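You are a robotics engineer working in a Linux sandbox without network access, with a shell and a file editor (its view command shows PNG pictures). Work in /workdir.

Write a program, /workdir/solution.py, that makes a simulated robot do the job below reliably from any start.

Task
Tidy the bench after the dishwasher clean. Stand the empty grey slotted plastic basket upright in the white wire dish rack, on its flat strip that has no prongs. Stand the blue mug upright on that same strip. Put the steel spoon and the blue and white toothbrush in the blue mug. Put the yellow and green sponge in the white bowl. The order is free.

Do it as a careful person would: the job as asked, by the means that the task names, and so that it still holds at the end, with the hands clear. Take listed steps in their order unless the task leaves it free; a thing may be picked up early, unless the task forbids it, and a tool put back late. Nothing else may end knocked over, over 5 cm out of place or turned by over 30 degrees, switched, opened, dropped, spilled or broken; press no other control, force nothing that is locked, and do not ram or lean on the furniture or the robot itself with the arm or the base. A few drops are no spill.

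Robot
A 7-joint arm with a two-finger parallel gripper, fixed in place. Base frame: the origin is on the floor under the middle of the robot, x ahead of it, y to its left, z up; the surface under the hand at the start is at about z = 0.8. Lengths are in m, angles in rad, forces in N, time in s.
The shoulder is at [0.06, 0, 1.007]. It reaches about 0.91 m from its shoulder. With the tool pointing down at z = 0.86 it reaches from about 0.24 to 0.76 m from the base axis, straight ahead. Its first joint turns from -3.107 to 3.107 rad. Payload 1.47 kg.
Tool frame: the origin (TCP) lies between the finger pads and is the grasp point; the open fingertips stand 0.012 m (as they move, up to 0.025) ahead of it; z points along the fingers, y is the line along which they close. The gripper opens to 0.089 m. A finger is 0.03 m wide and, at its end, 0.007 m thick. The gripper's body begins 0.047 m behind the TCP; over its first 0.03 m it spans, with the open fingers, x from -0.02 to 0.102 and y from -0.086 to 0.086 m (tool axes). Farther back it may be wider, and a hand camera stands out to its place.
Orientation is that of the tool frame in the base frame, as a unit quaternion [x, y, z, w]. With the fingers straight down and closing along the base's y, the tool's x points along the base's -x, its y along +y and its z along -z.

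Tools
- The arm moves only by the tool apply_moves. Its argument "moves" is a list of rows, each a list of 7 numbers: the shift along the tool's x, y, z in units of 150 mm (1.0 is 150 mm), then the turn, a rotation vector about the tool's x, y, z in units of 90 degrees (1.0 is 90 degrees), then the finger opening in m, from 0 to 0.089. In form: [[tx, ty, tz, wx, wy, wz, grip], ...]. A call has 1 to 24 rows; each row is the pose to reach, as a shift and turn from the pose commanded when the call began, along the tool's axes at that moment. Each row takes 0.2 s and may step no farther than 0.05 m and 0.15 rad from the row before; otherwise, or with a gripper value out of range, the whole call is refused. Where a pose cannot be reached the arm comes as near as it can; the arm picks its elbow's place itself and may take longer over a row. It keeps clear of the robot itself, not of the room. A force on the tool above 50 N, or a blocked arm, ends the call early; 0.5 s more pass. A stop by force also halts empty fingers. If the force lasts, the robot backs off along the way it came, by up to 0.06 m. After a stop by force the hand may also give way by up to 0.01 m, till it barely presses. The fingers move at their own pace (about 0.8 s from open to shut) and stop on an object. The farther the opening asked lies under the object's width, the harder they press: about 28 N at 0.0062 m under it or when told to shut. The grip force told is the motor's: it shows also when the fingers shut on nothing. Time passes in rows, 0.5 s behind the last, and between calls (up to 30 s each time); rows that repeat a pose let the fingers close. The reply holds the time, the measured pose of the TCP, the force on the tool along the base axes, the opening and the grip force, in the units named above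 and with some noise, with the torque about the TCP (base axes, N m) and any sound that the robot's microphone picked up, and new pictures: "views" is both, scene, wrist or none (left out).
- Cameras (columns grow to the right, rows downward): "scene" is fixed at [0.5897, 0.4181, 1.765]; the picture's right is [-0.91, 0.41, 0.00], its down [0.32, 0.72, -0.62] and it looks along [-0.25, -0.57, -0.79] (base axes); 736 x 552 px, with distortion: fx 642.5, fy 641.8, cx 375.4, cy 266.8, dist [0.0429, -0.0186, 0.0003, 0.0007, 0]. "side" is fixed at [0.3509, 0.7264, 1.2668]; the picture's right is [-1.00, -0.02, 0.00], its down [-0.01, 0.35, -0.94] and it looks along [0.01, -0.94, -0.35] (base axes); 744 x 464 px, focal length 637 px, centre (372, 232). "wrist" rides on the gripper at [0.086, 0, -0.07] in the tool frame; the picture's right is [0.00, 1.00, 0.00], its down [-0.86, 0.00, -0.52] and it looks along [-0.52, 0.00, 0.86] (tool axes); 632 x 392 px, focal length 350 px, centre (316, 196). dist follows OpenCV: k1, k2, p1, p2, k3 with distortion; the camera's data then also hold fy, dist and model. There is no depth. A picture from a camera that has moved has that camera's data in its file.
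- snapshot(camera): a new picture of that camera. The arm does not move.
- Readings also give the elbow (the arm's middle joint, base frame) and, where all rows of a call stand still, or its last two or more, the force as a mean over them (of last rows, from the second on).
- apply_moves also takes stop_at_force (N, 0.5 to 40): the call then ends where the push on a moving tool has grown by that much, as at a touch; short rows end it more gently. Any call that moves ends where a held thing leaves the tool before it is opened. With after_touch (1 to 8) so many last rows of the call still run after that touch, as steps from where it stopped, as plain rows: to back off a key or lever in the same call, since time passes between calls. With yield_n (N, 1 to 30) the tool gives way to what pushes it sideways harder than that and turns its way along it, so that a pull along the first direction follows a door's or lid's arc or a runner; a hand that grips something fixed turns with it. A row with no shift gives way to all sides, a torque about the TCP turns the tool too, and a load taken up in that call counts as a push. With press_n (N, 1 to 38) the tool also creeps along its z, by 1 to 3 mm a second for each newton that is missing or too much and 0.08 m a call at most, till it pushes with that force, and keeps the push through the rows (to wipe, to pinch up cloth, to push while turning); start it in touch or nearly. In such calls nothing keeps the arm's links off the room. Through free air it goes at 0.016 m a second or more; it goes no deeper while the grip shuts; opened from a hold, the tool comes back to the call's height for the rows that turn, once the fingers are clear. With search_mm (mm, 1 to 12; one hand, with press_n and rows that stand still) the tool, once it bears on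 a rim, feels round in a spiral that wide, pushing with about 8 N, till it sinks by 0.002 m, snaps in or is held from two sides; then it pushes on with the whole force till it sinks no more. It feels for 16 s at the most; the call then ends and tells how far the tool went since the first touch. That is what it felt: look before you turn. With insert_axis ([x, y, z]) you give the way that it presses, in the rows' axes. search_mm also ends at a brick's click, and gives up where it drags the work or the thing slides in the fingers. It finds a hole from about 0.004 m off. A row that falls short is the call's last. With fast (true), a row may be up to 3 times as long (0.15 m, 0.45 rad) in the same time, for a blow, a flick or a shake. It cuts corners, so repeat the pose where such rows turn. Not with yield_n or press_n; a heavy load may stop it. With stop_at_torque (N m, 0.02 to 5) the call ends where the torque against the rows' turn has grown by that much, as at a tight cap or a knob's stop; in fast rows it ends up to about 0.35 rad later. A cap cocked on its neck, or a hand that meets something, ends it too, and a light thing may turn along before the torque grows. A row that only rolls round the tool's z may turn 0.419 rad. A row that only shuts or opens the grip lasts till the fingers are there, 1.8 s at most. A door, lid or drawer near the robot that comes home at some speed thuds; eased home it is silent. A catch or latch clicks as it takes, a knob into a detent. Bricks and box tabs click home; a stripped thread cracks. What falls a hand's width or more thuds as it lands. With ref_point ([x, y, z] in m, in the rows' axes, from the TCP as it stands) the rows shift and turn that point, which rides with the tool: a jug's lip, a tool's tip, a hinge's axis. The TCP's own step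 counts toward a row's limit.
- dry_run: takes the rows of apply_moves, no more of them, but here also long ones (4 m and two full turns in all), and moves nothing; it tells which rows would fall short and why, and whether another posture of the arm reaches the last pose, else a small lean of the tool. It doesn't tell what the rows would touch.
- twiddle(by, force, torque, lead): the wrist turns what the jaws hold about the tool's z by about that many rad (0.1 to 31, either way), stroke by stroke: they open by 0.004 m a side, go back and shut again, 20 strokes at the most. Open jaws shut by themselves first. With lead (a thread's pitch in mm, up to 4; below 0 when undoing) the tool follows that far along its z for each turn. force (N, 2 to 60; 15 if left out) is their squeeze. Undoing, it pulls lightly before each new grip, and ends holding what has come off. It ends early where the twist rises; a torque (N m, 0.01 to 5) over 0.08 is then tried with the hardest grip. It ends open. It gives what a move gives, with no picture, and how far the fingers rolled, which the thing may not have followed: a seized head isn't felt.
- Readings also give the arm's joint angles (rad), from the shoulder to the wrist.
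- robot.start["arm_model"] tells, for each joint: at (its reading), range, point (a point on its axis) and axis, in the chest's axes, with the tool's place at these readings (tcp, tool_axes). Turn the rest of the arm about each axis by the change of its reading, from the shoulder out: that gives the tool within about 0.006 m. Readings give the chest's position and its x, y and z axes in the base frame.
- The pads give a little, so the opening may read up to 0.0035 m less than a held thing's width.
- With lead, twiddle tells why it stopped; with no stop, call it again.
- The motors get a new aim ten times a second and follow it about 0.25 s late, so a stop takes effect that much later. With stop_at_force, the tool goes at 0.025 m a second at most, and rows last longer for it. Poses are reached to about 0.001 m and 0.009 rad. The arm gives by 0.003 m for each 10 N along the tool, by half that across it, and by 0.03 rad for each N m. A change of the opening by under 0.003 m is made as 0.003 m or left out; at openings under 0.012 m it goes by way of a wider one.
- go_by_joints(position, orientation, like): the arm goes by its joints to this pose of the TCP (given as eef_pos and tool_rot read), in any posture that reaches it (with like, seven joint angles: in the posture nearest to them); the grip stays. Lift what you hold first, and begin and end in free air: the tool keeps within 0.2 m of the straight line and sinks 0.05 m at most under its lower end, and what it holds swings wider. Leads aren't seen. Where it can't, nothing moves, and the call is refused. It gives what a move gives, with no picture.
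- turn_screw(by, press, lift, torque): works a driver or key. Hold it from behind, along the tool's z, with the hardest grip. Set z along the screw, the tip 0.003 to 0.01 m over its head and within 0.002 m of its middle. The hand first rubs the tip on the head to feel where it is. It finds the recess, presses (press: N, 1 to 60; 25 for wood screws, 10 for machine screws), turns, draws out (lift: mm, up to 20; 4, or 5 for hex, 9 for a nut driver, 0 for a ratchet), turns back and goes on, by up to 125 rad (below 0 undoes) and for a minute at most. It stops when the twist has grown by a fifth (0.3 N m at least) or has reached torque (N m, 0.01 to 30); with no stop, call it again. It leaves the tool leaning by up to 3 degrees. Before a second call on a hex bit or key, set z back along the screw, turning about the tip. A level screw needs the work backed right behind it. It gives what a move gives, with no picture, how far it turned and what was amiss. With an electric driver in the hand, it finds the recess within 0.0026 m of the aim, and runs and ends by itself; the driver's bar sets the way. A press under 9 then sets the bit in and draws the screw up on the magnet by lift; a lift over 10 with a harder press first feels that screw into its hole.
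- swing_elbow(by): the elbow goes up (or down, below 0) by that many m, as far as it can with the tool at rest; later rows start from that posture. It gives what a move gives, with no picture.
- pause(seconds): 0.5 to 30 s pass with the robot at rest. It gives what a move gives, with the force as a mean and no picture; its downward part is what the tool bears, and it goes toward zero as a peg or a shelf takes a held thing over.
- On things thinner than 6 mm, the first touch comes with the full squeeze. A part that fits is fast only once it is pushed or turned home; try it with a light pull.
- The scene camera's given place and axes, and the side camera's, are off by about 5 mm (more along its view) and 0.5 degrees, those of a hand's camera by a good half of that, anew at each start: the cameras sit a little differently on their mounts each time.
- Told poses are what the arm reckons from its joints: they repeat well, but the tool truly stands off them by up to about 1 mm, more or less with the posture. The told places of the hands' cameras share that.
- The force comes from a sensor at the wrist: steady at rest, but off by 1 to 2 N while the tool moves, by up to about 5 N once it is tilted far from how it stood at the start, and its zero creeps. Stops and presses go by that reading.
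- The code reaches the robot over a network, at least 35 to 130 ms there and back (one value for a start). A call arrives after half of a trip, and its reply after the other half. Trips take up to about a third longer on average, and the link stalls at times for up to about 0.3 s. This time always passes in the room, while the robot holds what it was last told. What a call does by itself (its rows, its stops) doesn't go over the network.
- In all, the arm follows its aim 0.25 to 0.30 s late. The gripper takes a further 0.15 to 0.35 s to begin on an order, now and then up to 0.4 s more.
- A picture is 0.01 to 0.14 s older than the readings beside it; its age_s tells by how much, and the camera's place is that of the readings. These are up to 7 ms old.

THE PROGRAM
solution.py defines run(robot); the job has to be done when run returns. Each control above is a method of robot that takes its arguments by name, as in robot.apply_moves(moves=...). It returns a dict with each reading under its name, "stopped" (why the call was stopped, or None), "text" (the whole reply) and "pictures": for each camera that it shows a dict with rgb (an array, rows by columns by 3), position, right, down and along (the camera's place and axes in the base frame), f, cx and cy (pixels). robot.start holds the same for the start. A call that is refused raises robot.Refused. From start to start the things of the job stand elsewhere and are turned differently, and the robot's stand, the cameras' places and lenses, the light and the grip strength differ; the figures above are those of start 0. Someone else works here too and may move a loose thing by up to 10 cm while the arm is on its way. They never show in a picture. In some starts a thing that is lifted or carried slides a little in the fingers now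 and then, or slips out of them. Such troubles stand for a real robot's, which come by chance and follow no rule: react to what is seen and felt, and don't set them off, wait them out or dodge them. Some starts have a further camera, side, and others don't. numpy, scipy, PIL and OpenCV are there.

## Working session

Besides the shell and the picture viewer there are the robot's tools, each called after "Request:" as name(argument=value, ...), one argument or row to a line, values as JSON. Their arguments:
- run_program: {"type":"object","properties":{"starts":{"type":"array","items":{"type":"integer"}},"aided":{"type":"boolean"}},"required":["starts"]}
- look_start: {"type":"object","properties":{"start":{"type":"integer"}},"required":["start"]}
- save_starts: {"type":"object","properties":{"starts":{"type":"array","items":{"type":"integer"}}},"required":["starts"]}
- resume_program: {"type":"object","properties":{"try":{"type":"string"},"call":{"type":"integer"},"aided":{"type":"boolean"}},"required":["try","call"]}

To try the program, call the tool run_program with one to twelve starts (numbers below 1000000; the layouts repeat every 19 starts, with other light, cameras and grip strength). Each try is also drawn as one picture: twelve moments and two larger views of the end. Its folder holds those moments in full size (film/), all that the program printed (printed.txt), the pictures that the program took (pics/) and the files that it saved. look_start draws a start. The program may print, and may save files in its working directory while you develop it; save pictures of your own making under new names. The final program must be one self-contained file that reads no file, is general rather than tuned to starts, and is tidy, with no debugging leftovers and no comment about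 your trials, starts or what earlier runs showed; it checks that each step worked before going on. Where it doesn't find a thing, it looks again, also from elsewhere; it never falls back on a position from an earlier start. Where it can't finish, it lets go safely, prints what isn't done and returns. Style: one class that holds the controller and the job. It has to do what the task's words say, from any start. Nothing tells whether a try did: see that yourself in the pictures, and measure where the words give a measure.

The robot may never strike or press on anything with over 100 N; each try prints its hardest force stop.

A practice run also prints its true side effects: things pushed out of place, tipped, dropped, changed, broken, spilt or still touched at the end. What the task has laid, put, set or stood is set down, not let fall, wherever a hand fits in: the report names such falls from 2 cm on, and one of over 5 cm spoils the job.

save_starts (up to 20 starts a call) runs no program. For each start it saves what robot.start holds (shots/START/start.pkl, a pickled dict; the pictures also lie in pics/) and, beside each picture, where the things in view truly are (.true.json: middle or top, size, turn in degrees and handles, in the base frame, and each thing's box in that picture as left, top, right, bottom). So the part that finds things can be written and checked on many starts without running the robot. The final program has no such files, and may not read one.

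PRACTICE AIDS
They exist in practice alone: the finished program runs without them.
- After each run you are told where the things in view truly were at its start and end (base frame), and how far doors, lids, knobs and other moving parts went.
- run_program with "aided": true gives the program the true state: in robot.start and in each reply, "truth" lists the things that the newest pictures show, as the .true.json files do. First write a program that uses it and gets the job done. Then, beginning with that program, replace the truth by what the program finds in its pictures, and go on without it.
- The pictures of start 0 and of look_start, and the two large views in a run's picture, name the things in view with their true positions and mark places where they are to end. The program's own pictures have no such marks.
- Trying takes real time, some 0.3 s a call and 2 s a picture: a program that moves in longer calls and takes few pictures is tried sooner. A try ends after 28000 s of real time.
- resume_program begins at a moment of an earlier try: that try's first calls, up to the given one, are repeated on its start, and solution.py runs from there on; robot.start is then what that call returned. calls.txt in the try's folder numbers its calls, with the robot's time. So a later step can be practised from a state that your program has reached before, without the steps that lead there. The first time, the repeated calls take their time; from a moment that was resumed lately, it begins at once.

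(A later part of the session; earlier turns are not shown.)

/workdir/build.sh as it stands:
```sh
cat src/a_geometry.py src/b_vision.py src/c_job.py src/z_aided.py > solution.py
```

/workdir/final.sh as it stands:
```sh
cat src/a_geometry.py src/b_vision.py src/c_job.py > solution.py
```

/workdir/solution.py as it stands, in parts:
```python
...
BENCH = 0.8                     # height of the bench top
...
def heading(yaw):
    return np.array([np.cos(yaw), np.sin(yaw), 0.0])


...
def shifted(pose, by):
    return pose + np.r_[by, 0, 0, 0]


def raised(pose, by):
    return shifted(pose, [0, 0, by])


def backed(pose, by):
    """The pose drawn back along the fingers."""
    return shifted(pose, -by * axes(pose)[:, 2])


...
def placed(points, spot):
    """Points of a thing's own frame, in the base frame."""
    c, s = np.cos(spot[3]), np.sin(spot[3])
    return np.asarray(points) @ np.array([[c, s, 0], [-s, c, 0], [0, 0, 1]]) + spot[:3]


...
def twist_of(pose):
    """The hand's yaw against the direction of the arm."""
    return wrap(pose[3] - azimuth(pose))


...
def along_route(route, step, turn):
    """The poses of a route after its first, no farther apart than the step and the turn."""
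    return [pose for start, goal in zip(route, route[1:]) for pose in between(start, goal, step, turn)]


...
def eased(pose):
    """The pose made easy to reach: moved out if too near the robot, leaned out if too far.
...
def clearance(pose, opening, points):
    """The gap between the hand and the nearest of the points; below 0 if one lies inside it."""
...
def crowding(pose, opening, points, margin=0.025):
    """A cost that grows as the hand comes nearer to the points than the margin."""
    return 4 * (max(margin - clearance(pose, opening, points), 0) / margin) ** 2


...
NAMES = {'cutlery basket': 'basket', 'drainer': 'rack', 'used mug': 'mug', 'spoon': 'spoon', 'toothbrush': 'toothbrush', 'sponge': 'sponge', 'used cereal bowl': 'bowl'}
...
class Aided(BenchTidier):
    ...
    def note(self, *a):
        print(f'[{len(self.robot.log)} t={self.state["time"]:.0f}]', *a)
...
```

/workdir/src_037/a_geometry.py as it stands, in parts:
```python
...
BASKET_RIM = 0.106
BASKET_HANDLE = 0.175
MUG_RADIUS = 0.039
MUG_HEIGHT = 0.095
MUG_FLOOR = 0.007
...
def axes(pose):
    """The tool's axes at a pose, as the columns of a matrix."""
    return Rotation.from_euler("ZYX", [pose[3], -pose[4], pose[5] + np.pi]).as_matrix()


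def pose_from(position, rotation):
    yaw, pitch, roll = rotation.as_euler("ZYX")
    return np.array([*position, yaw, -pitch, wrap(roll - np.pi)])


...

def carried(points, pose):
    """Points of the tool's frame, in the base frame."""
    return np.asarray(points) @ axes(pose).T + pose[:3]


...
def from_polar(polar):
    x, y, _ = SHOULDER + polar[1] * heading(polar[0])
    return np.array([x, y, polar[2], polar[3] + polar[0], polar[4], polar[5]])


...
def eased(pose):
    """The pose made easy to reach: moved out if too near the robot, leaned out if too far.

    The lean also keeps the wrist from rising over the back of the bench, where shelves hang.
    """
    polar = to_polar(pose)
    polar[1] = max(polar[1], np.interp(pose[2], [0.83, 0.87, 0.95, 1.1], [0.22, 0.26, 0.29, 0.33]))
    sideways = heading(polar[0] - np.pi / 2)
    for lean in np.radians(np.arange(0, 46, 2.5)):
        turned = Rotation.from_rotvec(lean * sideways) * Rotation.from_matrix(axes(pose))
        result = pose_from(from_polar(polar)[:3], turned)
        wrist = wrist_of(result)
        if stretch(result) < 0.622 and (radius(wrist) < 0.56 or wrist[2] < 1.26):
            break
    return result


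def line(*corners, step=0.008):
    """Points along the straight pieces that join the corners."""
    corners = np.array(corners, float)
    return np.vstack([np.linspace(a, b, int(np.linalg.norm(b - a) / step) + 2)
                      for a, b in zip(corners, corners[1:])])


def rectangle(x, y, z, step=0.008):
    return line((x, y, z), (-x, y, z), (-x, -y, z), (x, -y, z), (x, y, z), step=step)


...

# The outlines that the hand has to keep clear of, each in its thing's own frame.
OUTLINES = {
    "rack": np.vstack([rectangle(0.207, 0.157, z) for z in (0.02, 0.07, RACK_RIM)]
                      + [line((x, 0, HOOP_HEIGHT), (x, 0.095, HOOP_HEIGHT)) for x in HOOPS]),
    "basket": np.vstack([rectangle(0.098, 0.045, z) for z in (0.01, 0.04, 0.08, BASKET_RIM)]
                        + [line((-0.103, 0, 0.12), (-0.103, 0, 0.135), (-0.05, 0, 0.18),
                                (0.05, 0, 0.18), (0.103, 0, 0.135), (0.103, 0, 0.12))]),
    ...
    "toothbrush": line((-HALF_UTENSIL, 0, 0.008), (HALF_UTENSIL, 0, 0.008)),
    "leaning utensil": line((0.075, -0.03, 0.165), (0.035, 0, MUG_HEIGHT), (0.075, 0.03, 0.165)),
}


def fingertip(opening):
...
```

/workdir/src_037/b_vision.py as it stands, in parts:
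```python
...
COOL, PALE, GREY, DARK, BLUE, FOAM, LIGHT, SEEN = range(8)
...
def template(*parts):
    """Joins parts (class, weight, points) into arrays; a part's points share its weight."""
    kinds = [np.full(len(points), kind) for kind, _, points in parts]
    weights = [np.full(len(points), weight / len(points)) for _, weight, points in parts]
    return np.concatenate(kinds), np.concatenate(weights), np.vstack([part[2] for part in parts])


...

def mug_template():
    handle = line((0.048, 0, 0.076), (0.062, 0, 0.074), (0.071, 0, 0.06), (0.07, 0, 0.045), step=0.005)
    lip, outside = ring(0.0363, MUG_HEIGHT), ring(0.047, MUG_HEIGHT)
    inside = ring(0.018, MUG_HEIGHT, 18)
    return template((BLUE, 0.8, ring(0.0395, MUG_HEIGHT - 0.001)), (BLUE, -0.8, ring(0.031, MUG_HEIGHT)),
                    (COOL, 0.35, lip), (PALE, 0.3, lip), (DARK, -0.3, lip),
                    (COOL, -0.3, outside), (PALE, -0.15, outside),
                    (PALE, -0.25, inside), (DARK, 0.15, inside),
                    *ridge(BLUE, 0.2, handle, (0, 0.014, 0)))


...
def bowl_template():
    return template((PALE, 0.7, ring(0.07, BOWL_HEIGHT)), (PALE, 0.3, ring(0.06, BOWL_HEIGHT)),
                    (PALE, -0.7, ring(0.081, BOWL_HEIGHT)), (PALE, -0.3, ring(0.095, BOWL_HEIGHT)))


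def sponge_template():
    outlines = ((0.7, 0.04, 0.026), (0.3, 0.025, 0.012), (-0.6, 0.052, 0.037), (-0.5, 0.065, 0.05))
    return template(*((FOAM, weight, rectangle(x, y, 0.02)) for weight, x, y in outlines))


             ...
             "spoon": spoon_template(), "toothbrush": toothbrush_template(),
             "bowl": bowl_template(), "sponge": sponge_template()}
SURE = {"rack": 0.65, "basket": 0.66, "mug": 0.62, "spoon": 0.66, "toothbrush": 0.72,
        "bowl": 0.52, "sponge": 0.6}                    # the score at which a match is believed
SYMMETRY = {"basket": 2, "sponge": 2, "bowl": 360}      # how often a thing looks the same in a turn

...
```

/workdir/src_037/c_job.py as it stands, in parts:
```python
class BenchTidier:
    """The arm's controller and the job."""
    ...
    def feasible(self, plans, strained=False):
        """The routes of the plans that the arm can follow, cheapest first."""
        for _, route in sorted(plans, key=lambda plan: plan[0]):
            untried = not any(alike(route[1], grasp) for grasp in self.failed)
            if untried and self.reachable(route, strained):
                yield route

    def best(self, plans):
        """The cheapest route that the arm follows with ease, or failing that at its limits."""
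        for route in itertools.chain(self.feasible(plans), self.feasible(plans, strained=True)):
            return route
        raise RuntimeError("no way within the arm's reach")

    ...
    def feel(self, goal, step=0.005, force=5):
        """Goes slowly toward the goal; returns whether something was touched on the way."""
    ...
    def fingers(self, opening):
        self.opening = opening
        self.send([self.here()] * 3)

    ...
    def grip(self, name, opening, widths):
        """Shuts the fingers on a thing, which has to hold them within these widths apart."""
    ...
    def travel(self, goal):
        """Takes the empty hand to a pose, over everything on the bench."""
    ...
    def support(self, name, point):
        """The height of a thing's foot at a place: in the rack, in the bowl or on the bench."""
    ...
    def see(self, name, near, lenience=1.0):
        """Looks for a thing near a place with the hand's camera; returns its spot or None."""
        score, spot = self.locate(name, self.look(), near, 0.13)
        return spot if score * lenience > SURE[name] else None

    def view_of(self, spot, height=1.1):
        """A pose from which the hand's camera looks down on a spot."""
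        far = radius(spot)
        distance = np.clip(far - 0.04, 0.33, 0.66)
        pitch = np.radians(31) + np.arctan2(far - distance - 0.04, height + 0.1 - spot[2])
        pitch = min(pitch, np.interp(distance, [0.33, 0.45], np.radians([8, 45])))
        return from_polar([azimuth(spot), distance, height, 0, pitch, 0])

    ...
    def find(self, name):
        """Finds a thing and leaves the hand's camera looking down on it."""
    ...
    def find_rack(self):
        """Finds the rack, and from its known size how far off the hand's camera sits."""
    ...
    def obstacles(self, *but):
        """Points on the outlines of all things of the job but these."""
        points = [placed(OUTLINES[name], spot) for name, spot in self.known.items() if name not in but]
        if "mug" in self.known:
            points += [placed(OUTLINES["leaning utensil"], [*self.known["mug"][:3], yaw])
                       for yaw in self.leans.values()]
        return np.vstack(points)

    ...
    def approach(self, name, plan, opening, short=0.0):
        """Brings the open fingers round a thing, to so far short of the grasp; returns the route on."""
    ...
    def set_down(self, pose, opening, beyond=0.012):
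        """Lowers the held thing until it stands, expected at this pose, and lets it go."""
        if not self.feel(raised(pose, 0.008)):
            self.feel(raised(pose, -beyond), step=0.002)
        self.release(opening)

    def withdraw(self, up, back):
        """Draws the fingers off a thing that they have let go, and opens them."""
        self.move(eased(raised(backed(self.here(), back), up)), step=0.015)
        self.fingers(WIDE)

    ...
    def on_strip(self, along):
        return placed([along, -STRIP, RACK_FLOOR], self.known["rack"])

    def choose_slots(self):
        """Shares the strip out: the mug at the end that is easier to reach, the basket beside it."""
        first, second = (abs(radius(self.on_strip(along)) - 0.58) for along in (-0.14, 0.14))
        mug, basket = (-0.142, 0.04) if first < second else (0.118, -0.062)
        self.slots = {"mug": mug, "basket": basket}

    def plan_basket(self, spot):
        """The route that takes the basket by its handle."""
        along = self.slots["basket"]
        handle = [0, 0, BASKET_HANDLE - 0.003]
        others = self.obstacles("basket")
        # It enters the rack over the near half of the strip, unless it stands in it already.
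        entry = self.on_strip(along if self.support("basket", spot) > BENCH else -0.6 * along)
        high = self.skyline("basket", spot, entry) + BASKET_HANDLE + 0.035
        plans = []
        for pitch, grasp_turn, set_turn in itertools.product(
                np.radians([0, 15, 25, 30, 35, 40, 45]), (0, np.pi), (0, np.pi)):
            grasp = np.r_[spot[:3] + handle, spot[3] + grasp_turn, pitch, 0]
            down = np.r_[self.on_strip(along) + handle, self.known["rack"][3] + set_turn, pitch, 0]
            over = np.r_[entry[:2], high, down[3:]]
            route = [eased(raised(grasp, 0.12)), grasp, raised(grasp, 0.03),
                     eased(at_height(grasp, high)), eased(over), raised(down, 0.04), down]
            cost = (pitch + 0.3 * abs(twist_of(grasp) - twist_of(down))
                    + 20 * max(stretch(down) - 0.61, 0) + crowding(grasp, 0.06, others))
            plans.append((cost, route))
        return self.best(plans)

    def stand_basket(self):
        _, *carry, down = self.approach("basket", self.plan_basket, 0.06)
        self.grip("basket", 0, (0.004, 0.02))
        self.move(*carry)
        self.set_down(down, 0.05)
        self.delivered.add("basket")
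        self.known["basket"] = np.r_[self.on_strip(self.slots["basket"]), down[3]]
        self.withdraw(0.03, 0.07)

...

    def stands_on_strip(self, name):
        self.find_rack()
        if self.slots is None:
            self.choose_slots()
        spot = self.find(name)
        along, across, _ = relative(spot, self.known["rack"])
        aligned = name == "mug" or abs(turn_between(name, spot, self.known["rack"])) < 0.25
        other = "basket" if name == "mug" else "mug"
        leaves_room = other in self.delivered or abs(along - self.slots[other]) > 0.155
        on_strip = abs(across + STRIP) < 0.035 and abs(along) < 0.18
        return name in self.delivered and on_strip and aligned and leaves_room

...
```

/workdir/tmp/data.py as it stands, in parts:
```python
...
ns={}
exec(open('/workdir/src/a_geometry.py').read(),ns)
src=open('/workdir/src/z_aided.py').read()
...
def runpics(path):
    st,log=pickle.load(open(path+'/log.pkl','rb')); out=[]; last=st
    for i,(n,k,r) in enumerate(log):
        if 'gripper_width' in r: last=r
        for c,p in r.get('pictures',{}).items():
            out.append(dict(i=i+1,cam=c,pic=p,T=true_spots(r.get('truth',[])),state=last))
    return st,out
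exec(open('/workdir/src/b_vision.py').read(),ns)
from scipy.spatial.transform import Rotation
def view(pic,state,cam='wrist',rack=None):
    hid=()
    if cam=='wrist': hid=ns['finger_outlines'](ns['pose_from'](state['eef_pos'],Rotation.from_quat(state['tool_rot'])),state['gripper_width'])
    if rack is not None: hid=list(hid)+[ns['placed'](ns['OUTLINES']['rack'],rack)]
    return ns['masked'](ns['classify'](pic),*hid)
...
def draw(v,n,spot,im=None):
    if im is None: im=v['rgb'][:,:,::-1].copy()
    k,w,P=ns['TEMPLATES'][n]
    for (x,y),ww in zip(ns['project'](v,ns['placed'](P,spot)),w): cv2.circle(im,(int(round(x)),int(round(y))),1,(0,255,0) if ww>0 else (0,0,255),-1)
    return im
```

View /workdir/tmp/a.jpg

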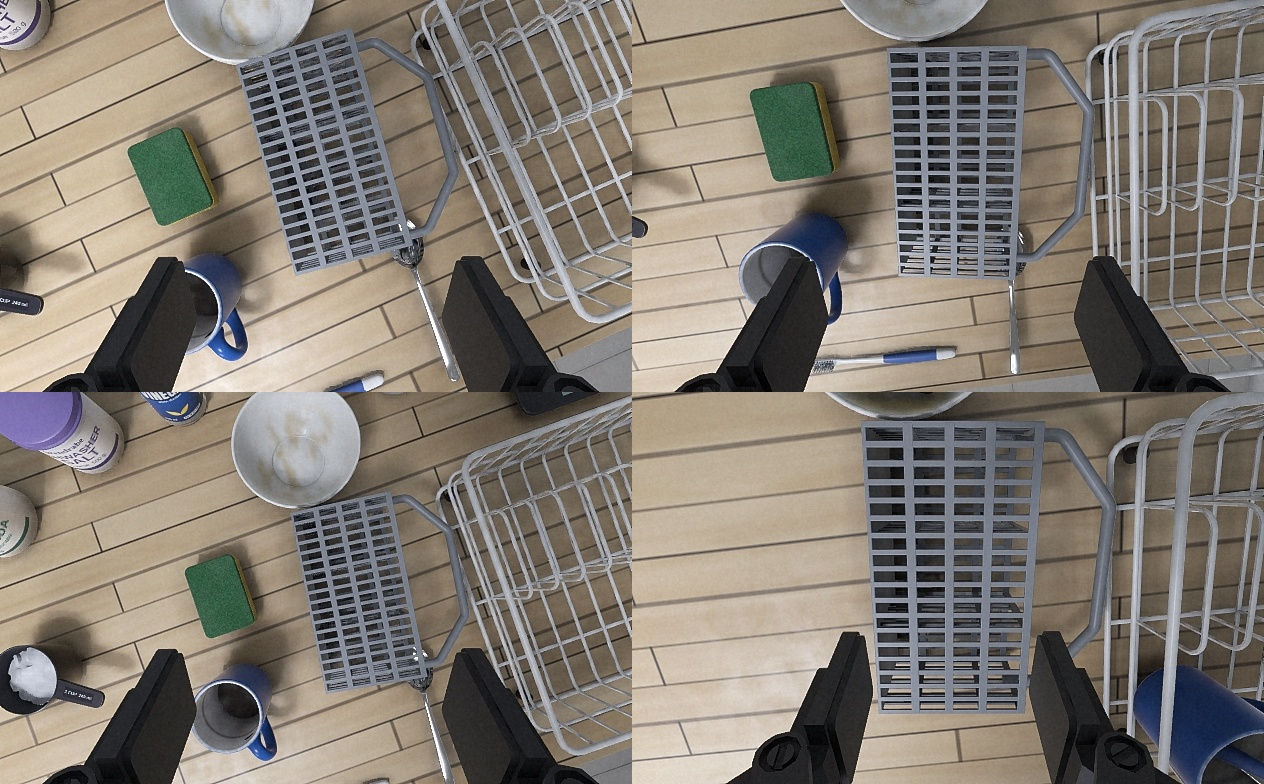

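```bash
cd /workdir && python3 - <<'EOF'
def sub(p,old,new):
    s=open(p).read(); assert s.count(old)==1,(p,old,s.count(old)); open(p,'w').write(s.replace(old,new))
a,b,c='src/a_geometry.py','src/b_vision.py','src/c_job.py'
sub(a,'''BASKET_HANDLE = 0.175
''','''BASKET_HANDLE = 0.175
BASKET_WIDTH = 0.09
''')
sub(a,'''def carried(points, pose):''','''def swung(pose, axis, angle):
    """The pose turned about a base-frame axis through its TCP."""
    return pose_from(pose[:3], Rotation.from_rotvec(angle * axis) * Rotation.from_matrix(axes(pose)))


def carried(points, pose):''')
sub(a,'''        turned = Rotation.from_rotvec(lean * sideways) * Rotation.from_matrix(axes(pose))
        result = pose_from(from_polar(polar)[:3], turned)
''','''        result = swung(from_polar(polar), sideways, lean)
''')
sub(a,'''# The outlines that the hand has''','''def toppled(points):
    """Points of the upright basket, with the basket laid on its side and its handle toward y."""
    return np.asarray(points)[..., [0, 2, 1]] + [0, -BASKET_RIM / 2, BASKET_WIDTH / 2]


# The outlines that the hand has''')
sub(a,'''(0.075, 0.03, 0.165)),
}
''','''(0.075, 0.03, 0.165)),
}
OUTLINES["fallen basket"] = toppled(OUTLINES["basket"])
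''')
sub(b,'''def mug_template():''','''def fallen_basket_template():
    def arch(inset):
        side = np.array([(0.099 - inset, 0, 0.12), (0.099 - inset, 0, 0.132 - inset / 2),
                         (0.05 - inset / 2, 0, BASKET_HANDLE - inset)])
        return toppled(line(*side, *side[::-1] * [-1, 1, 1], step=0.005))

    return template((GREY, 0.25, rectangle(0.07, 0.03, BASKET_WIDTH)),
                    (COOL, 0.4, rectangle(0.095, 0.05, BASKET_WIDTH)),
                    (COOL, -0.4, rectangle(0.104, 0.06, BASKET_WIDTH)),
                    (GREY, 0.45, arch(0)), (COOL, -0.4, arch(0.011)), (COOL, -0.2, arch(-0.011)))


def mug_template():''')
sub(b,'''             "bowl": bowl_template(), "sponge": sponge_template()}''','''             "bowl": bowl_template(), "sponge": sponge_template(),
             "fallen basket": fallen_basket_template()}''')
s=open(b).read(); i=s.index('SURE = {'); j=s.index('SYMMETRY = ')
s=s[:i]+'''SURE = {"rack": 0.65, "basket": 0.66, "mug": 0.62, "spoon": 0.66, "toothbrush": 0.72,
        "bowl": 0.52, "sponge": 0.6, "fallen basket": 0.7}      # the score at which a match is believed
'''+s[j:]; open(b,'w').write(s)
EOF
cat > tmp/fb.py <<'EOF'
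from data import *
F='fallen basket'
st,pics=runpics('/workdir/runs/037_start103'); ims=[]
for p in pics:
    if p['cam']=='wrist' and 25<p['i']<300 and 'basket' in p['T']:
        x,y=ns['project'](p['pic'],p['T']['basket'][:3]+[0,0,.05])
        if abs(x-316)>110 or abs(y-196)>90: continue
        v=view(p['pic'],p['state']); r=sorted(ns['search'](F,v,np.array([.523,-.208,.8]),0.13),key=lambda e:-e[0])
        print(p['i'],[(round(float(a),2),b[[0,1,3]].round(3).tolist()) for a,b in r[:2]],round(p['state']['eef_pos'][2],2))
        if len(ims)<2: ims.append(draw(v,F,r[0][1]))
cv2.imwrite('a.jpg',np.hstack(ims))
false=[]
for path in sorted(glob.glob('/workdir/runs/03[067]_*')):
    if path.endswith('t103'): continue
    st,pics=runpics(path)
    for p in pics:
        if p['cam']=='wrist' and 'basket' in p['T'] and p['T']['basket'][2]<0.815 and p['state']['eef_pos'][2]>1.095 and p['state']['gripper_width']>0.08:
            t=p['T']['basket']; x,y=ns['project'](p['pic'],t[:3]+[0,0,.05])
            if abs(x-316)>110 or abs(y-196)>90: continue
            v=view(p['pic'],p['state'])
            false.append((max(ns['best_of'](ns['search'](F,v,t[:3]+d,0.13))[0] for d in ([0,0,0],[0.05,-0.08,0])),path[14:],p['i']))
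false.sort(reverse=True); print(len(false),[(round(float(a),2),b,c) for a,b,c in false[:5]])
EOF
cd tmp && time python3 fb.py
```

```text
28 [(0.93, [0.554, -0.231, 3.005]), (0.93, [0.554, -0.232, 2.998])] 1.1
31 [(0.9, [0.549, -0.229, 3.001]), (0.47, [0.58, -0.236, 2.986])] 1.09
34 [(0.9, [0.55, -0.23, 3.024]), (0.53, [0.547, -0.232, 3.31])] 1.1
38 [(0.91, [0.554, -0.232, 3.001]), (0.9, [0.55, -0.231, 3.01])] 1.1
42 [(0.86, [0.552, -0.23, 3.016]), (0.48, [0.554, -0.228, 6.139])] 1.16
45 [(0.9, [0.551, -0.23, 3.024]), (0.55, [0.547, -0.233, 3.31])] 1.1
199 [(1.01, [0.559, -0.236, 3.019]), (0.61, [0.56, -0.237, 6.173])] 1.1
202 [(0.97, [0.555, -0.236, 3.028]), (0.57, [0.552, -0.236, 6.173])] 1.09
205 [(1.01, [0.558, -0.236, 3.031]), (0.6, [0.558, -0.236, 6.177])] 1.1
208 [(0.98, [0.554, -0.236, 3.046]), (0.58, [0.553, -0.237, 6.177])] 1.09
210 [(0.85, [0.556, -0.236, 3.023]), (0.58, [0.58, -0.24, 3.027])] 1.02
214 [(1.01, [0.558, -0.236, 3.027]), (0.6, [0.559, -0.236, 6.169])] 1.1
219 [(1.02, [0.558, -0.236, 3.028]), (0.62, [0.559, -0.236, 6.162])] 1.16
222 [(1.01, [0.559, -0.236, 3.023]), (0.61, [0.56, -0.237, 6.169])] 1.1
225 [(0.98, [0.558, -0.236, 3.024]), (0.58, [0.559, -0.238, 6.165])] 1.09
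227 [(0.83, [0.556, -0.237, 3.024]), (0.73, [0.552, -0.235, 3.029])] 1.02
239 [(0.99, [0.559, -0.236, 3.016]), (0.6, [0.56, -0.237, 6.169])] 1.1
242 [(1.01, [0.555, -0.236, 3.027]), (0.6, [0.555, -0.237, 6.15])] 1.09
244 [(0.81, [0.557, -0.236, 3.035]), (0.55, [0.582, -0.24, 3.004])] 1.02
256 [(1.0, [0.56, -0.236, 3.016]), (0.61, [0.56, -0.238, 6.169])] 1.1
259 [(0.86, [0.557, -0.236, 3.035]), (0.52, [0.561, -0.238, 6.165])] 1.09
261 [(0.74, [0.56, -0.238, 3.034]), (0.49, [0.559, -0.24, 6.188])] 1.01
265 [(1.0, [0.559, -0.236, 3.019]), (0.61, [0.56, -0.238, 6.169])] 1.1
268 [(0.88, [0.557, -0.237, 3.02]), (0.53, [0.557, -0.238, 6.165])] 1.09
282 [(1.0, [0.559, -0.236, 3.023]), (0.61, [0.56, -0.237, 6.165])] 1.1
292 [(1.0, [0.56, -0.236, 3.019]), (0.6, [0.56, -0.237, 6.169])] 1.1
296 [(1.02, [0.558, -0.236, 3.027]), (0.61, [0.559, -0.236, 6.165])] 1.1
44 [(0.49, '030_start80', 10), (0.49, '030_start77', 26), (0.48, '030_start77', 14), (0.47, '036_start1046', 8), (0.46, '037_start107', 9)]
real	0m25.345s
user	0m24.466s
sys	0m0.768s
```

View /workdir/tmp/a.jpg

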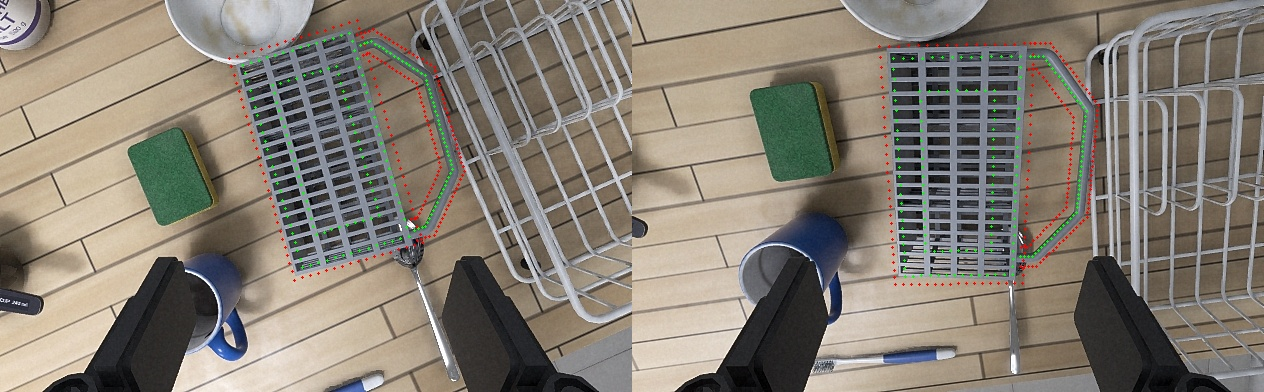

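```bash
cd /workdir && python3 - <<'EOF'
def sub(p,old,new):
    s=open(p).read(); assert s.count(old)==1,(p,old,s.count(old)); open(p,'w').write(s.replace(old,new))
c='src/c_job.py'
sub(c,'''        # It enters the rack over the near half of the strip, unless it stands in it already.
        entry = self.on_strip(along if self.support("basket", spot) > BENCH else -0.6 * along)
''','''        # It enters the rack over the near half of the strip, if that is still free.
        direct = self.support("basket", spot) > BENCH or "mug" in self.delivered
        entry = self.on_strip(along if direct else -0.6 * along)
''')
sub(c,'''    def stand_basket(self):
        _, *carry''','''    def rightings(self, spot):
        """Plans for pinching the fallen basket's handle and swinging the basket upright where it lies."""
        others = self.obstacles("basket", "fallen basket")
        _, out, up = toppled([0, 0, BASKET_HANDLE])
        for turn, pitch, lean in itertools.product((0, np.pi), np.radians([0, 20]), np.radians([0, 15, 30])):
            stages = []
            for angle in np.radians([0, 30, 60, 90]):
                handle = [0, out * np.cos(angle), up * np.cos(angle) + BASKET_HANDLE * np.sin(angle)]
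                pose = np.r_[placed(handle, spot), spot[3] + turn, pitch, 0]
                stages.append(backed(swung(pose, heading(spot[3]), angle - lean), 0.003))
            grasp, down = stages[0], stages[-1]
            route = [eased(backed(grasp, 0.16)), grasp, *(raised(pose, 0.015) for pose in stages), down]
            if min(clearance(pose, 0.035, others) for pose in along_route(route, 0.04, 0.3)) > 0.003:
                yield pitch - lean + 0.1 * abs(twist_of(grasp)) + crowding(grasp, 0.035, others, 0.01), route

    def plan_push(self, spot):
        """The route that pushes the fallen basket by its rim, away from what hems its handle in."""
        others = self.obstacles("basket", "fallen basket")
        mouth = placed([0, BASKET_RIM / 2 + 0.025, BASKET_WIDTH + 0.005], spot)
        plans = []
        for turn, pitch in itertools.product((0, np.pi), np.radians([0, 20])):
            start = np.r_[mouth, spot[3] + turn, pitch, 0]
            route = [eased(raised(start, 0.1)), start, shifted(start, -0.07 * heading(spot[3] + np.pi / 2))]
            plans.append((pitch + 0.1 * abs(twist_of(start)) + crowding(start, 0, others), route))
        return self.best(plans)

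    def right_basket(self):
        """Stands the fallen basket up again on the bench."""
        name = "fallen basket"
        if next(self.feasible(self.rightings(self.known[name])), None) is None:
            start, end = self.approach(name, self.plan_push, 0)
            self.feel(shifted(end, [0, 0, start[2] - end[2]]))
            self.move(shifted(self.here(), 0.15 * (start - end)[:3]))
            self.withdraw(0.05, 0.0)
            self.find(name)
        _, *swing, down = self.approach(name, lambda spot: self.best(list(self.rightings(spot))), 0.035)
        self.known["basket"] = self.known[name]
        self.grip("basket", 0, (0.004, 0.02))
        self.move(*swing, step=0.015)
        self.set_down(down, 0.04)
        self.withdraw(0.0, 0.07)
        self.move(eased(raised(self.here(), 0.16)))

    def stand_basket(self):
        if "fallen basket" in self.known:
            return self.right_basket()
        _, *carry''')
sub(c,'''    def stands_on_strip(self, name):
        self.find_rack()
        if self.slots is None:
            self.choose_slots()
''','''    def basket_has_fallen(self):
        """Looks whether the basket lies on its side on the bench, as it may after a slip."""
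        self.known.pop("fallen basket", None)
        last = self.known.get("basket")
        if last is not None and self.support("basket", last) == BENCH:
            self.travel(self.view_of(last))
            spot = self.see("fallen basket", last)
            if spot is not None:
                self.known["basket"] = self.known["fallen basket"] = spot
        return "fallen basket" in self.known

    def stands_on_strip(self, name):
        self.find_rack()
        if self.slots is None:
            self.choose_slots()
        if name == "basket" and self.basket_has_fallen():
            return False
''')
sub(c,"self.feel(shifted(end, [0, 0, start[2] - end[2]]))","self.feel(end)")
EOF
cat > src/y_drop.py <<'EOF'

class Aided(Aided):
    """Practice only: tips the basket over on purpose, then does the basket's step alone."""
    tipped = False
    def move(self, *goals, step=0.03):
        if self.holding == 'basket' and not self.tipped:
            self.tipped = True
            rng = np.random.default_rng(int(self.robot.start['pictures']['scene']['rgb'].sum()))
            here, spot = self.here(), self.known['basket']
            side = heading(spot[3] + np.pi / 2) * rng.choice([-1, 1])
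            self.note('TIP toward rack' if side @ (self.known['rack'] - spot)[:3] > 0 else 'TIP away')
            up = raised(here, 0.02); up[3] += rng.uniform(-.25, .25)
            super().move(up, shifted(up, -side * rng.uniform(0.0, 0.03)), shifted(self.here(), -side * 0.02))
            self.holding = None; self.fingers(0.04)
            super().move(shifted(self.here(), side * 0.125), step=0.012)
            self.fingers(0.085)
            self.robot.snapshot(camera='scene')
            t = [t for t in self.robot.log[-1][2]['truth'] if NAMES.get(t['name']) == 'basket']
            self.note('TIPPED', t and (t[0]['centre'], t[0].get('tilt')))
            raise RuntimeError('the basket slipped from the fingers')
        super().move(*goals, step=step)
    done = False
    def ensure(self, name, check, step):
        if name != 'basket' or self.done: return None
        self.done = True
        return super().ensure(name, check, step)
EOF
sh build.sh && cat src/y_drop.py >> solution.py && python3 -c "import solution" && cat > tmp/fbplan.py <<'EOF'
import sys,pickle; sys.path.insert(0,'/workdir'); sys.path.insert(0,'/workdir/tmp')
import data
from solution import *
np.set_printoptions(precision=2,suppress=True,linewidth=200)
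class R: pass
for s in range(19):
    d,T=data.start(s); r=R(); r.start=d; out=[]
    for flip in (0,np.pi):
        j=BenchTidier(r); j.known={k:v for k,v in T.items() if k!='spoon'}
        b=T['basket'].copy(); b[3]+=flip; u=heading(b[3]+np.pi/2)
        toward=u@(T['rack']-b)[:3]>0
        f=b+np.r_[u*(0.03 if toward else 0.09),0]; j.known['fallen basket']=f
        plans=list(j.rightings(f)); ok=next(j.feasible(plans),None)
        txt=f"{'toward' if toward else 'away'}: {len(plans)} {'OK' if ok is not None else '--'}"
        if ok is None:
            try: j.plan_push(f); txt+=' push'
            except RuntimeError: txt+=' NOPUSH'
            plans=list(j.rightings(f-np.r_[u*0.056,0])); txt+=f' {len(plans)}'
            try: ok=j.best(plans); txt+=' OK'
            except RuntimeError: txt+=' NONE'
        if ok is not None: txt+=f" {np.degrees([twist_of(ok[1]),*ok[1][4:]]).round()}"
        out.append(txt)
    print(s,*sorted(out),sep='   ')
EOF
python3 tmp/fbplan.py
```

```text
0   away: 2 OK [ -6.   0. -30.]   toward: 0 -- push 3 OK [28. 20.  0.]
1   away: 11 OK [-10.  -0. -30.]   toward: 0 -- push 3 OK [19. 20.  0.]
2   away: 11 OK [-10.  -0. -30.]   toward: 0 -- push 3 OK [17. 20.  0.]
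3   away: 11 OK [-15.  -0. -30.]   toward: 0 -- push 3 OK [15. 20.  0.]
4   away: 12 OK [  5.   0. -30.]   toward: 0 -- push 3 OK [36.  0.  0.]
5   away: 11 OK [ -0.   0. -30.]   toward: 0 -- push 3 OK [32. 20.  0.]
6   away: 11 OK [-10.  -0. -30.]   toward: 0 -- push 3 OK [19. 20.  0.]
7   away: 11 OK [-11.  -0. -30.]   toward: 0 -- push 3 OK [21. 20.  0.]
8   away: 7 OK [ -6.   0. -30.]   toward: 0 -- push 3 OK [28. 20.  0.]
9   away: 0 -- push 0 NONE   toward: 0 -- push 3 OK [15. 20.  0.]
10   away: 7 OK [ -5.  -0. -30.]   toward: 0 -- push 3 OK [23. 20.  0.]
11   away: 11 OK [ -5.  -0. -30.]   toward: 0 -- push 3 OK [23. 20.  0.]
12   away: 11 OK [  6.   0. -30.]   toward: 0 -- push 0 NONE
13   away: 11 OK [-14.  -0. -30.]   toward: 0 -- push 3 OK [13. 20.  0.]
14   away: 7 OK [ -0.  -0. -30.]   toward: 0 -- push 3 OK [29. 20.  0.]
15   away: 4 OK [-29.  17. -32.]   toward: 0 -- push 3 OK [-11.   0.   0.]
16   away: 12 OK [ -6.   0. -30.]   toward: 0 -- push 3 OK [28. 20.  0.]
17   away: 12 OK [-12.   0. -30.]   toward: 0 -- push 3 OK [23. 20.  0.]
18   away: 0 -- push 0 NONE   toward: 0 -- push 3 OK [32. 20.  0.]
```

```bash
cd /workdir && python3 - <<'EOF'
def sub(p,old,new):
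    s=open(p).read(); assert s.count(old)==1,(p,old,s.count(old)); open(p,'w').write(s.replace(old,new))
c='src/c_job.py'
sub(c,'''        others = self.obstacles("basket", "fallen basket")
        mouth = placed([0, BASKET_RIM / 2 + 0.025, BASKET_WIDTH + 0.005], spot)
''','''        others = self.obstacles("basket", "fallen basket")
        away = -heading(spot[3] + np.pi / 2)
        if not any(self.feasible(self.rightings(spot + np.r_[0.055 * away, 0]))):
            raise RuntimeError("the basket has fallen where the hand cannot stand it up")
        mouth = placed([0, BASKET_RIM / 2 + 0.025, BASKET_WIDTH + 0.005], spot)
''')
sub(c,'''shifted(start, -0.07 * heading(spot[3] + np.pi / 2))]''','''shifted(start, 0.075 * away)]''')
sub(c,'''        if next(self.feasible(self.rightings(self.known[name])), None) is None:''','''        if not any(self.feasible(self.rightings(self.known[name]))):''')
EOF
sh build.sh && cat src/y_drop.py >> solution.py && python3 -c "import solution"
```

```text
(no output)
```

Request:
run_program(
  starts=[2,3,5,7,16,17],
  aided=true,
)

```text
start 2: the program ran to its end; ended at 113 s after 58 calls; force stops 0; side effects: none; picture: runs/038_start2/film.png
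truly, at the start (base frame, m): cutlery basket middle [0.623, 0.337, 0.891], turned -50.0 degrees; drainer top [0.797, -0.009, 0.824], turned -45.0 degrees; used mug middle [0.281, 0.442, 0.847], turned -5.0 degrees; spoon middle [0.555, 0.179, 0.809], turned 41.0 degrees; toothbrush middle [0.451, 0.204, 0.808], turned 71.0 degrees; sponge middle [0.578, 0.451, 0.816]; used cereal bowl middle [0.763, 0.467, 0.834], turned -45.0 degrees
truly, at the end (base frame, m): cutlery basket middle [0.827, -0.042, 0.915], turned -135.0 degrees; drainer top [0.797, -0.009, 0.824], turned -45.0 degrees; used mug middle [0.281, 0.442, 0.847], turned -5.0 degrees; spoon middle [0.561, 0.172, 0.809], turned 36.0 degrees; toothbrush middle [0.451, 0.204, 0.808], turned 71.0 degrees; sponge middle [0.576, 0.452, 0.816]; used cereal bowl middle [0.763, 0.467, 0.834], turned -45.0 degrees
truly, parts that move: spray bottle trigger turns from 0 (shut) to 20 (open) degrees: -0 at the start, -0 to -0 on the way, -0 at the end; left bench drawer slides from 0 (shut) to 420 (open) mm: 0 at the start, 0 to 0 on the way, 0 at the end; kitchen scale tare button slides from 0 (shut) to 2 (open) mm: -0 at the start, -0 to -0 on the way, -0 at the end; right bench drawer slides from 0 (shut) to 420 (open) mm: 0 at the start, 0 to 0 on the way, 0 at the end

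start 3: the program ran to its end; ended at 120 s after 60 calls; force stops 0; side effects: none; picture: runs/038_start3/film.png
truly, at the start (base frame, m): cutlery basket middle [0.552, 0.337, 0.891], turned -50.0 degrees; drainer top [0.726, -0.009, 0.824], turned -45.0 degrees; used mug middle [0.201, 0.445, 0.847], turned -97.0 degrees; spoon middle [0.484, 0.179, 0.809], turned 41.0 degrees; toothbrush middle [0.376, 0.39, 0.808], turned 67.0 degrees; sponge middle [0.552, 0.556, 0.816]; used cereal bowl middle [0.693, 0.467, 0.834], turned -45.0 degrees
truly, at the end (base frame, m): cutlery basket middle [0.758, -0.038, 0.915], turned -135.0 degrees; drainer top [0.726, -0.009, 0.824], turned -45.0 degrees; used mug middle [0.201, 0.445, 0.847], turned -97.0 degrees; spoon middle [0.481, 0.168, 0.809], turned 28.0 degrees; toothbrush middle [0.376, 0.39, 0.808], turned 67.0 degrees; sponge middle [0.551, 0.559, 0.816]; used cereal bowl middle [0.693, 0.467, 0.834], turned -45.0 degrees
truly, parts that move: kitchen scale tare button slides from 0 (shut) to 2 (open) mm: -0 at the start, -0 to -0 on the way, -0 at the end; spray bottle trigger turns from 0 (shut) to 20 (open) degrees: -0 at the start, -0 to -0 on the way, -0 at the end; left bench drawer slides from 0 (shut) to 420 (open) mm: 0 at the start, 0 to 0 on the way, 0 at the end; right bench drawer slides from 0 (shut) to 420 (open) mm: 0 at the start, 0 to 0 on the way, 0 at the end

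start 5: the program ran to its end; ended at 122 s after 61 calls; force stops 0; side effects: none; picture: runs/038_start5/film.png
truly, at the start (base frame, m): cutlery basket middle [0.529, -0.252, 0.891], turned -95.0 degrees; drainer top [0.407, -0.62, 0.824], turned -90.0 degrees; used mug middle [0.385, 0.092, 0.847], turned -156.0 degrees; spoon middle [0.369, -0.316, 0.809], turned -4.0 degrees; toothbrush middle [0.324, -0.225, 0.808], turned 19.0 degrees; sponge middle [0.533, -0.118, 0.816]; used cereal bowl middle [0.72, -0.26, 0.834], turned -90.0 degrees
truly, at the end (base frame, m): cutlery basket middle [0.407, -0.662, 0.915], turned -180.0 degrees; drainer top [0.407, -0.62, 0.824], turned -90.0 degrees; used mug middle [0.385, 0.092, 0.847], turned -156.0 degrees; spoon middle [0.369, -0.323, 0.809], turned -6.0 degrees; toothbrush middle [0.324, -0.225, 0.808], turned 19.0 degrees; sponge middle [0.529, -0.096, 0.816]; used cereal bowl middle [0.72, -0.26, 0.834], turned -90.0 degrees; measuring cup middle [0.574, 0.107, 0.828], turned -125.0 degrees
truly, parts that move: kitchen scale tare button slides from 0 (shut) to 2 (open) mm: -0 at the start, -0 to -0 on the way, -0 at the end; spray bottle trigger turns from 0 (shut) to 20 (open) degrees: -0 at the start, -0 to -0 on the way, -0 at the end; left bench drawer slides from 0 (shut) to 420 (open) mm: 0 at the start, 0 to 0 on the way, 0 at the end; right bench drawer slides from 0 (shut) to 420 (open) mm: 0 at the start, 0 to 0 on the way, 0 at the end

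start 7: the program ran to its end; ended at 123 s after 68 calls; force stops 0; side effects: none; picture: runs/038_start7/film.png
truly, at the start (base frame, m): cutlery basket middle [0.552, 0.267, 0.891], turned -50.0 degrees; drainer top [0.726, -0.08, 0.824], turned -45.0 degrees; used mug middle [0.156, 0.396, 0.847], turned -11.0 degrees; spoon middle [0.484, 0.109, 0.809], turned 41.0 degrees; toothbrush middle [0.358, 0.151, 0.808], turned -139.0 degrees; sponge middle [0.551, 0.478, 0.816]; used cereal bowl middle [0.693, 0.396, 0.834], turned -45.0 degrees
truly, at the end (base frame, m): cutlery basket middle [0.755, -0.107, 0.915], turned -135.0 degrees; drainer top [0.726, -0.08, 0.824], turned -45.0 degrees; used mug middle [0.156, 0.396, 0.847], turned -11.0 degrees; spoon middle [0.485, 0.108, 0.809], turned 40.0 degrees; toothbrush middle [0.358, 0.151, 0.808], turned -139.0 degrees; sponge middle [0.551, 0.478, 0.816]; used cereal bowl middle [0.693, 0.396, 0.834], turned -45.0 degrees
truly, parts that move: kitchen scale tare button slides from 0 (shut) to 2 (open) mm: -0 at the start, -0 to -0 on the way, -0 at the end; spray bottle trigger turns from 0 (shut) to 20 (open) degrees: -0 at the start, -0 to -0 on the way, -0 at the end

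start 16: the program ran to its end; ended at 120 s after 62 calls; force stops 0; side effects: none; picture: runs/038_start16/film.png
truly, at the start (base frame, m): cutlery basket middle [0.529, -0.202, 0.891], turned -95.0 degrees; drainer top [0.407, -0.57, 0.824], turned -90.0 degrees; used mug middle [0.368, -0.001, 0.847], turned -108.0 degrees; spoon middle [0.369, -0.266, 0.809], turned -4.0 degrees; toothbrush middle [0.259, -0.094, 0.808], turned -108.0 degrees; sponge middle [0.741, 0.001, 0.816]; used cereal bowl middle [0.72, -0.21, 0.834], turned -90.0 degrees
truly, at the end (base frame, m): cutlery basket middle [0.407, -0.613, 0.915], turned 180.0 degrees; drainer top [0.407, -0.57, 0.824], turned -90.0 degrees; used mug middle [0.368, -0.001, 0.847], turned -108.0 degrees; spoon middle [0.358, -0.277, 0.809], turned -13.0 degrees; toothbrush middle [0.259, -0.094, 0.808], turned -108.0 degrees; sponge middle [0.741, 0.001, 0.816]; used cereal bowl middle [0.72, -0.21, 0.834], turned -90.0 degrees; measuring cup middle [0.574, 0.157, 0.828], turned -125.0 degrees; lid middle [0.87, -0.1, 1.027], turned -90.0 degrees
truly, parts that move: kitchen scale tare button slides from 0 (shut) to 2 (open) mm: -0 at the start, -0 to -0 on the way, -0 at the end; spray bottle trigger turns from 0 (shut) to 20 (open) degrees: -0 at the start, -0 to -0 on the way, -0 at the end; left bench drawer slides from 0 (shut) to 420 (open) mm: 0 at the start, 0 to 0 on the way, 0 at the end; right bench drawer slides from 0 (shut) to 420 (open) mm: 0 at the start, 0 to 0 on the way, 0 at the end

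start 17: the program ran to its end; ended at 122 s after 62 calls; force stops 0; side effects: none; picture: runs/038_start17/film.png
truly, at the start (base frame, m): cutlery basket middle [0.529, -0.152, 0.891], turned -95.0 degrees; drainer top [0.407, -0.52, 0.824], turned -90.0 degrees; used mug middle [0.296, -0.049, 0.847], turned -98.0 degrees; spoon middle [0.369, -0.216, 0.809], turned -4.0 degrees; toothbrush middle [0.296, -0.154, 0.808], turned -9.0 degrees; sponge middle [0.628, 0.037, 0.816]; used cereal bowl middle [0.72, -0.16, 0.834], turned -90.0 degrees
truly, at the end (base frame, m): cutlery basket middle [0.404, -0.565, 0.915], turned 180.0 degrees; drainer top [0.407, -0.52, 0.824], turned -90.0 degrees; used mug middle [0.296, -0.049, 0.847], turned -98.0 degrees; spoon middle [0.354, -0.224, 0.809], turned -12.0 degrees; toothbrush middle [0.296, -0.154, 0.808], turned -9.0 degrees; sponge middle [0.628, 0.037, 0.816]; used cereal bowl middle [0.72, -0.16, 0.834], turned -90.0 degrees; lid middle [0.87, -0.05, 1.027], turned -90.0 degrees; mug middle [0.83, -0.1, 1.427], turned -140.0 degrees; measuring cup middle [0.574, 0.207, 0.828], turned -125.0 degrees
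truly, parts that move: kitchen scale tare button slides from 0 (shut) to 2 (open) mm: -0 at the start, -0 to -0 on the way, -0 at the end; spray bottle trigger turns from 0 (shut) to 20 (open) degrees: -0 at the start, -0 to -0 on the way, -0 at the end; left bench drawer slides from 0 (shut) to 420 (open) mm: 0 at the start, 0 to 0 on the way, 0 at the end; right bench drawer slides from 0 (shut) to 420 (open) mm: 0 at the start, 0 to 0 on the way, 0 at the end
```

```bash
cd /workdir && for d in runs/038_*; do echo "$d: $(grep -E 'TIP|TROUBLE|Not done|grip|fallen basket 0.13 (0.[789]|1)' $d/debug.txt | sed -E 's/ \|.*//; s/\[[0-9]+ t=[0-9]+\] //; s/match fallen basket 0.13 ([0-9.]+).*/F\1/; s/\(\[.*\], /tilt /' | tr '\n' ';' | cut -c1-260)"; done
```

```text
runs/038_start16: grip basket 0.0096 25.6;TIP away;TIPPED tilt 0);TROUBLE the basket slipped from the fingers;grip basket 0.0096 25.5;
runs/038_start17: grip basket 0.0096 27.7;TIP away;TIPPED tilt 0);TROUBLE the basket slipped from the fingers;grip basket 0.0096 28.2;
runs/038_start2: grip basket 0.0096 22.8;TIP toward rack;TIPPED tilt 15);TROUBLE the basket slipped from the fingers;grip basket 0.0096 23.6;
runs/038_start3: grip basket 0.0095 26.0;TIP away;TIPPED tilt 0);TROUBLE the basket slipped from the fingers;grip basket 0.0095 26.4;
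runs/038_start5: grip basket 0.0096 28.0;TIP away;TIPPED tilt 2);TROUBLE the basket slipped from the fingers;grip basket 0.0096 27.7;
runs/038_start7: grip basket 0.0097 24.8;TIP toward rack;TIPPED tilt 7);TROUBLE the basket slipped from the fingers;grip basket 0.0097 24.6;
```

```bash
cd /workdir && python3 - <<'EOF'
p='src/y_drop.py'; s=open(p).read()
i=s.index("            up = raised(here, 0.02)"); j=s.index("            self.robot.snapshot(camera='scene')")
s=s[:i]+'''            toward = side @ (self.known['rack'] - spot)[:3] > 0
            up = raised(here, 0.02)
            super().move(up, shifted(up, -side * (0.06 if toward else 0.05)))
            rod = np.cross([0, 0, 1], side); base = self.here()
            super().move(*[shifted(swung(base, rod, a), side * 0.175 * np.sin(a) * .7 + [0, 0, 0.175 * (np.cos(a) - 1) + 0.045 * np.sin(a) - .012]) for a in (0.25, 0.5, 0.75, 0.85)], step=0.015)
            self.holding = None; self.fingers(0.089)
            super().move(backed(self.here(), 0.06), step=.01); super().move(raised(self.here(), 0.1))
'''+s[j:]
open(p,'w').write(s)
EOF
sh build.sh && cat src/y_drop.py >> solution.py && python3 -c "import solution"; cat > tmp/tips.sh <<'EOF'
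for d in runs/$1_*; do echo "$d: $(grep -E 'TIP|TROUBLE|Not done|grip|fallen basket 0.13 (0.[789]|1)' $d/debug.txt | sed -E 's/ \|.*//; s/\[[0-9]+ t=[0-9]+\] //; s/match fallen basket 0.13 ([0-9.]+).*/F\1/; s/\(\[.*\], /tilt /' | tr '\n' ';' | cut -c1-400)"; done
EOF
```

```text
(no output)
```

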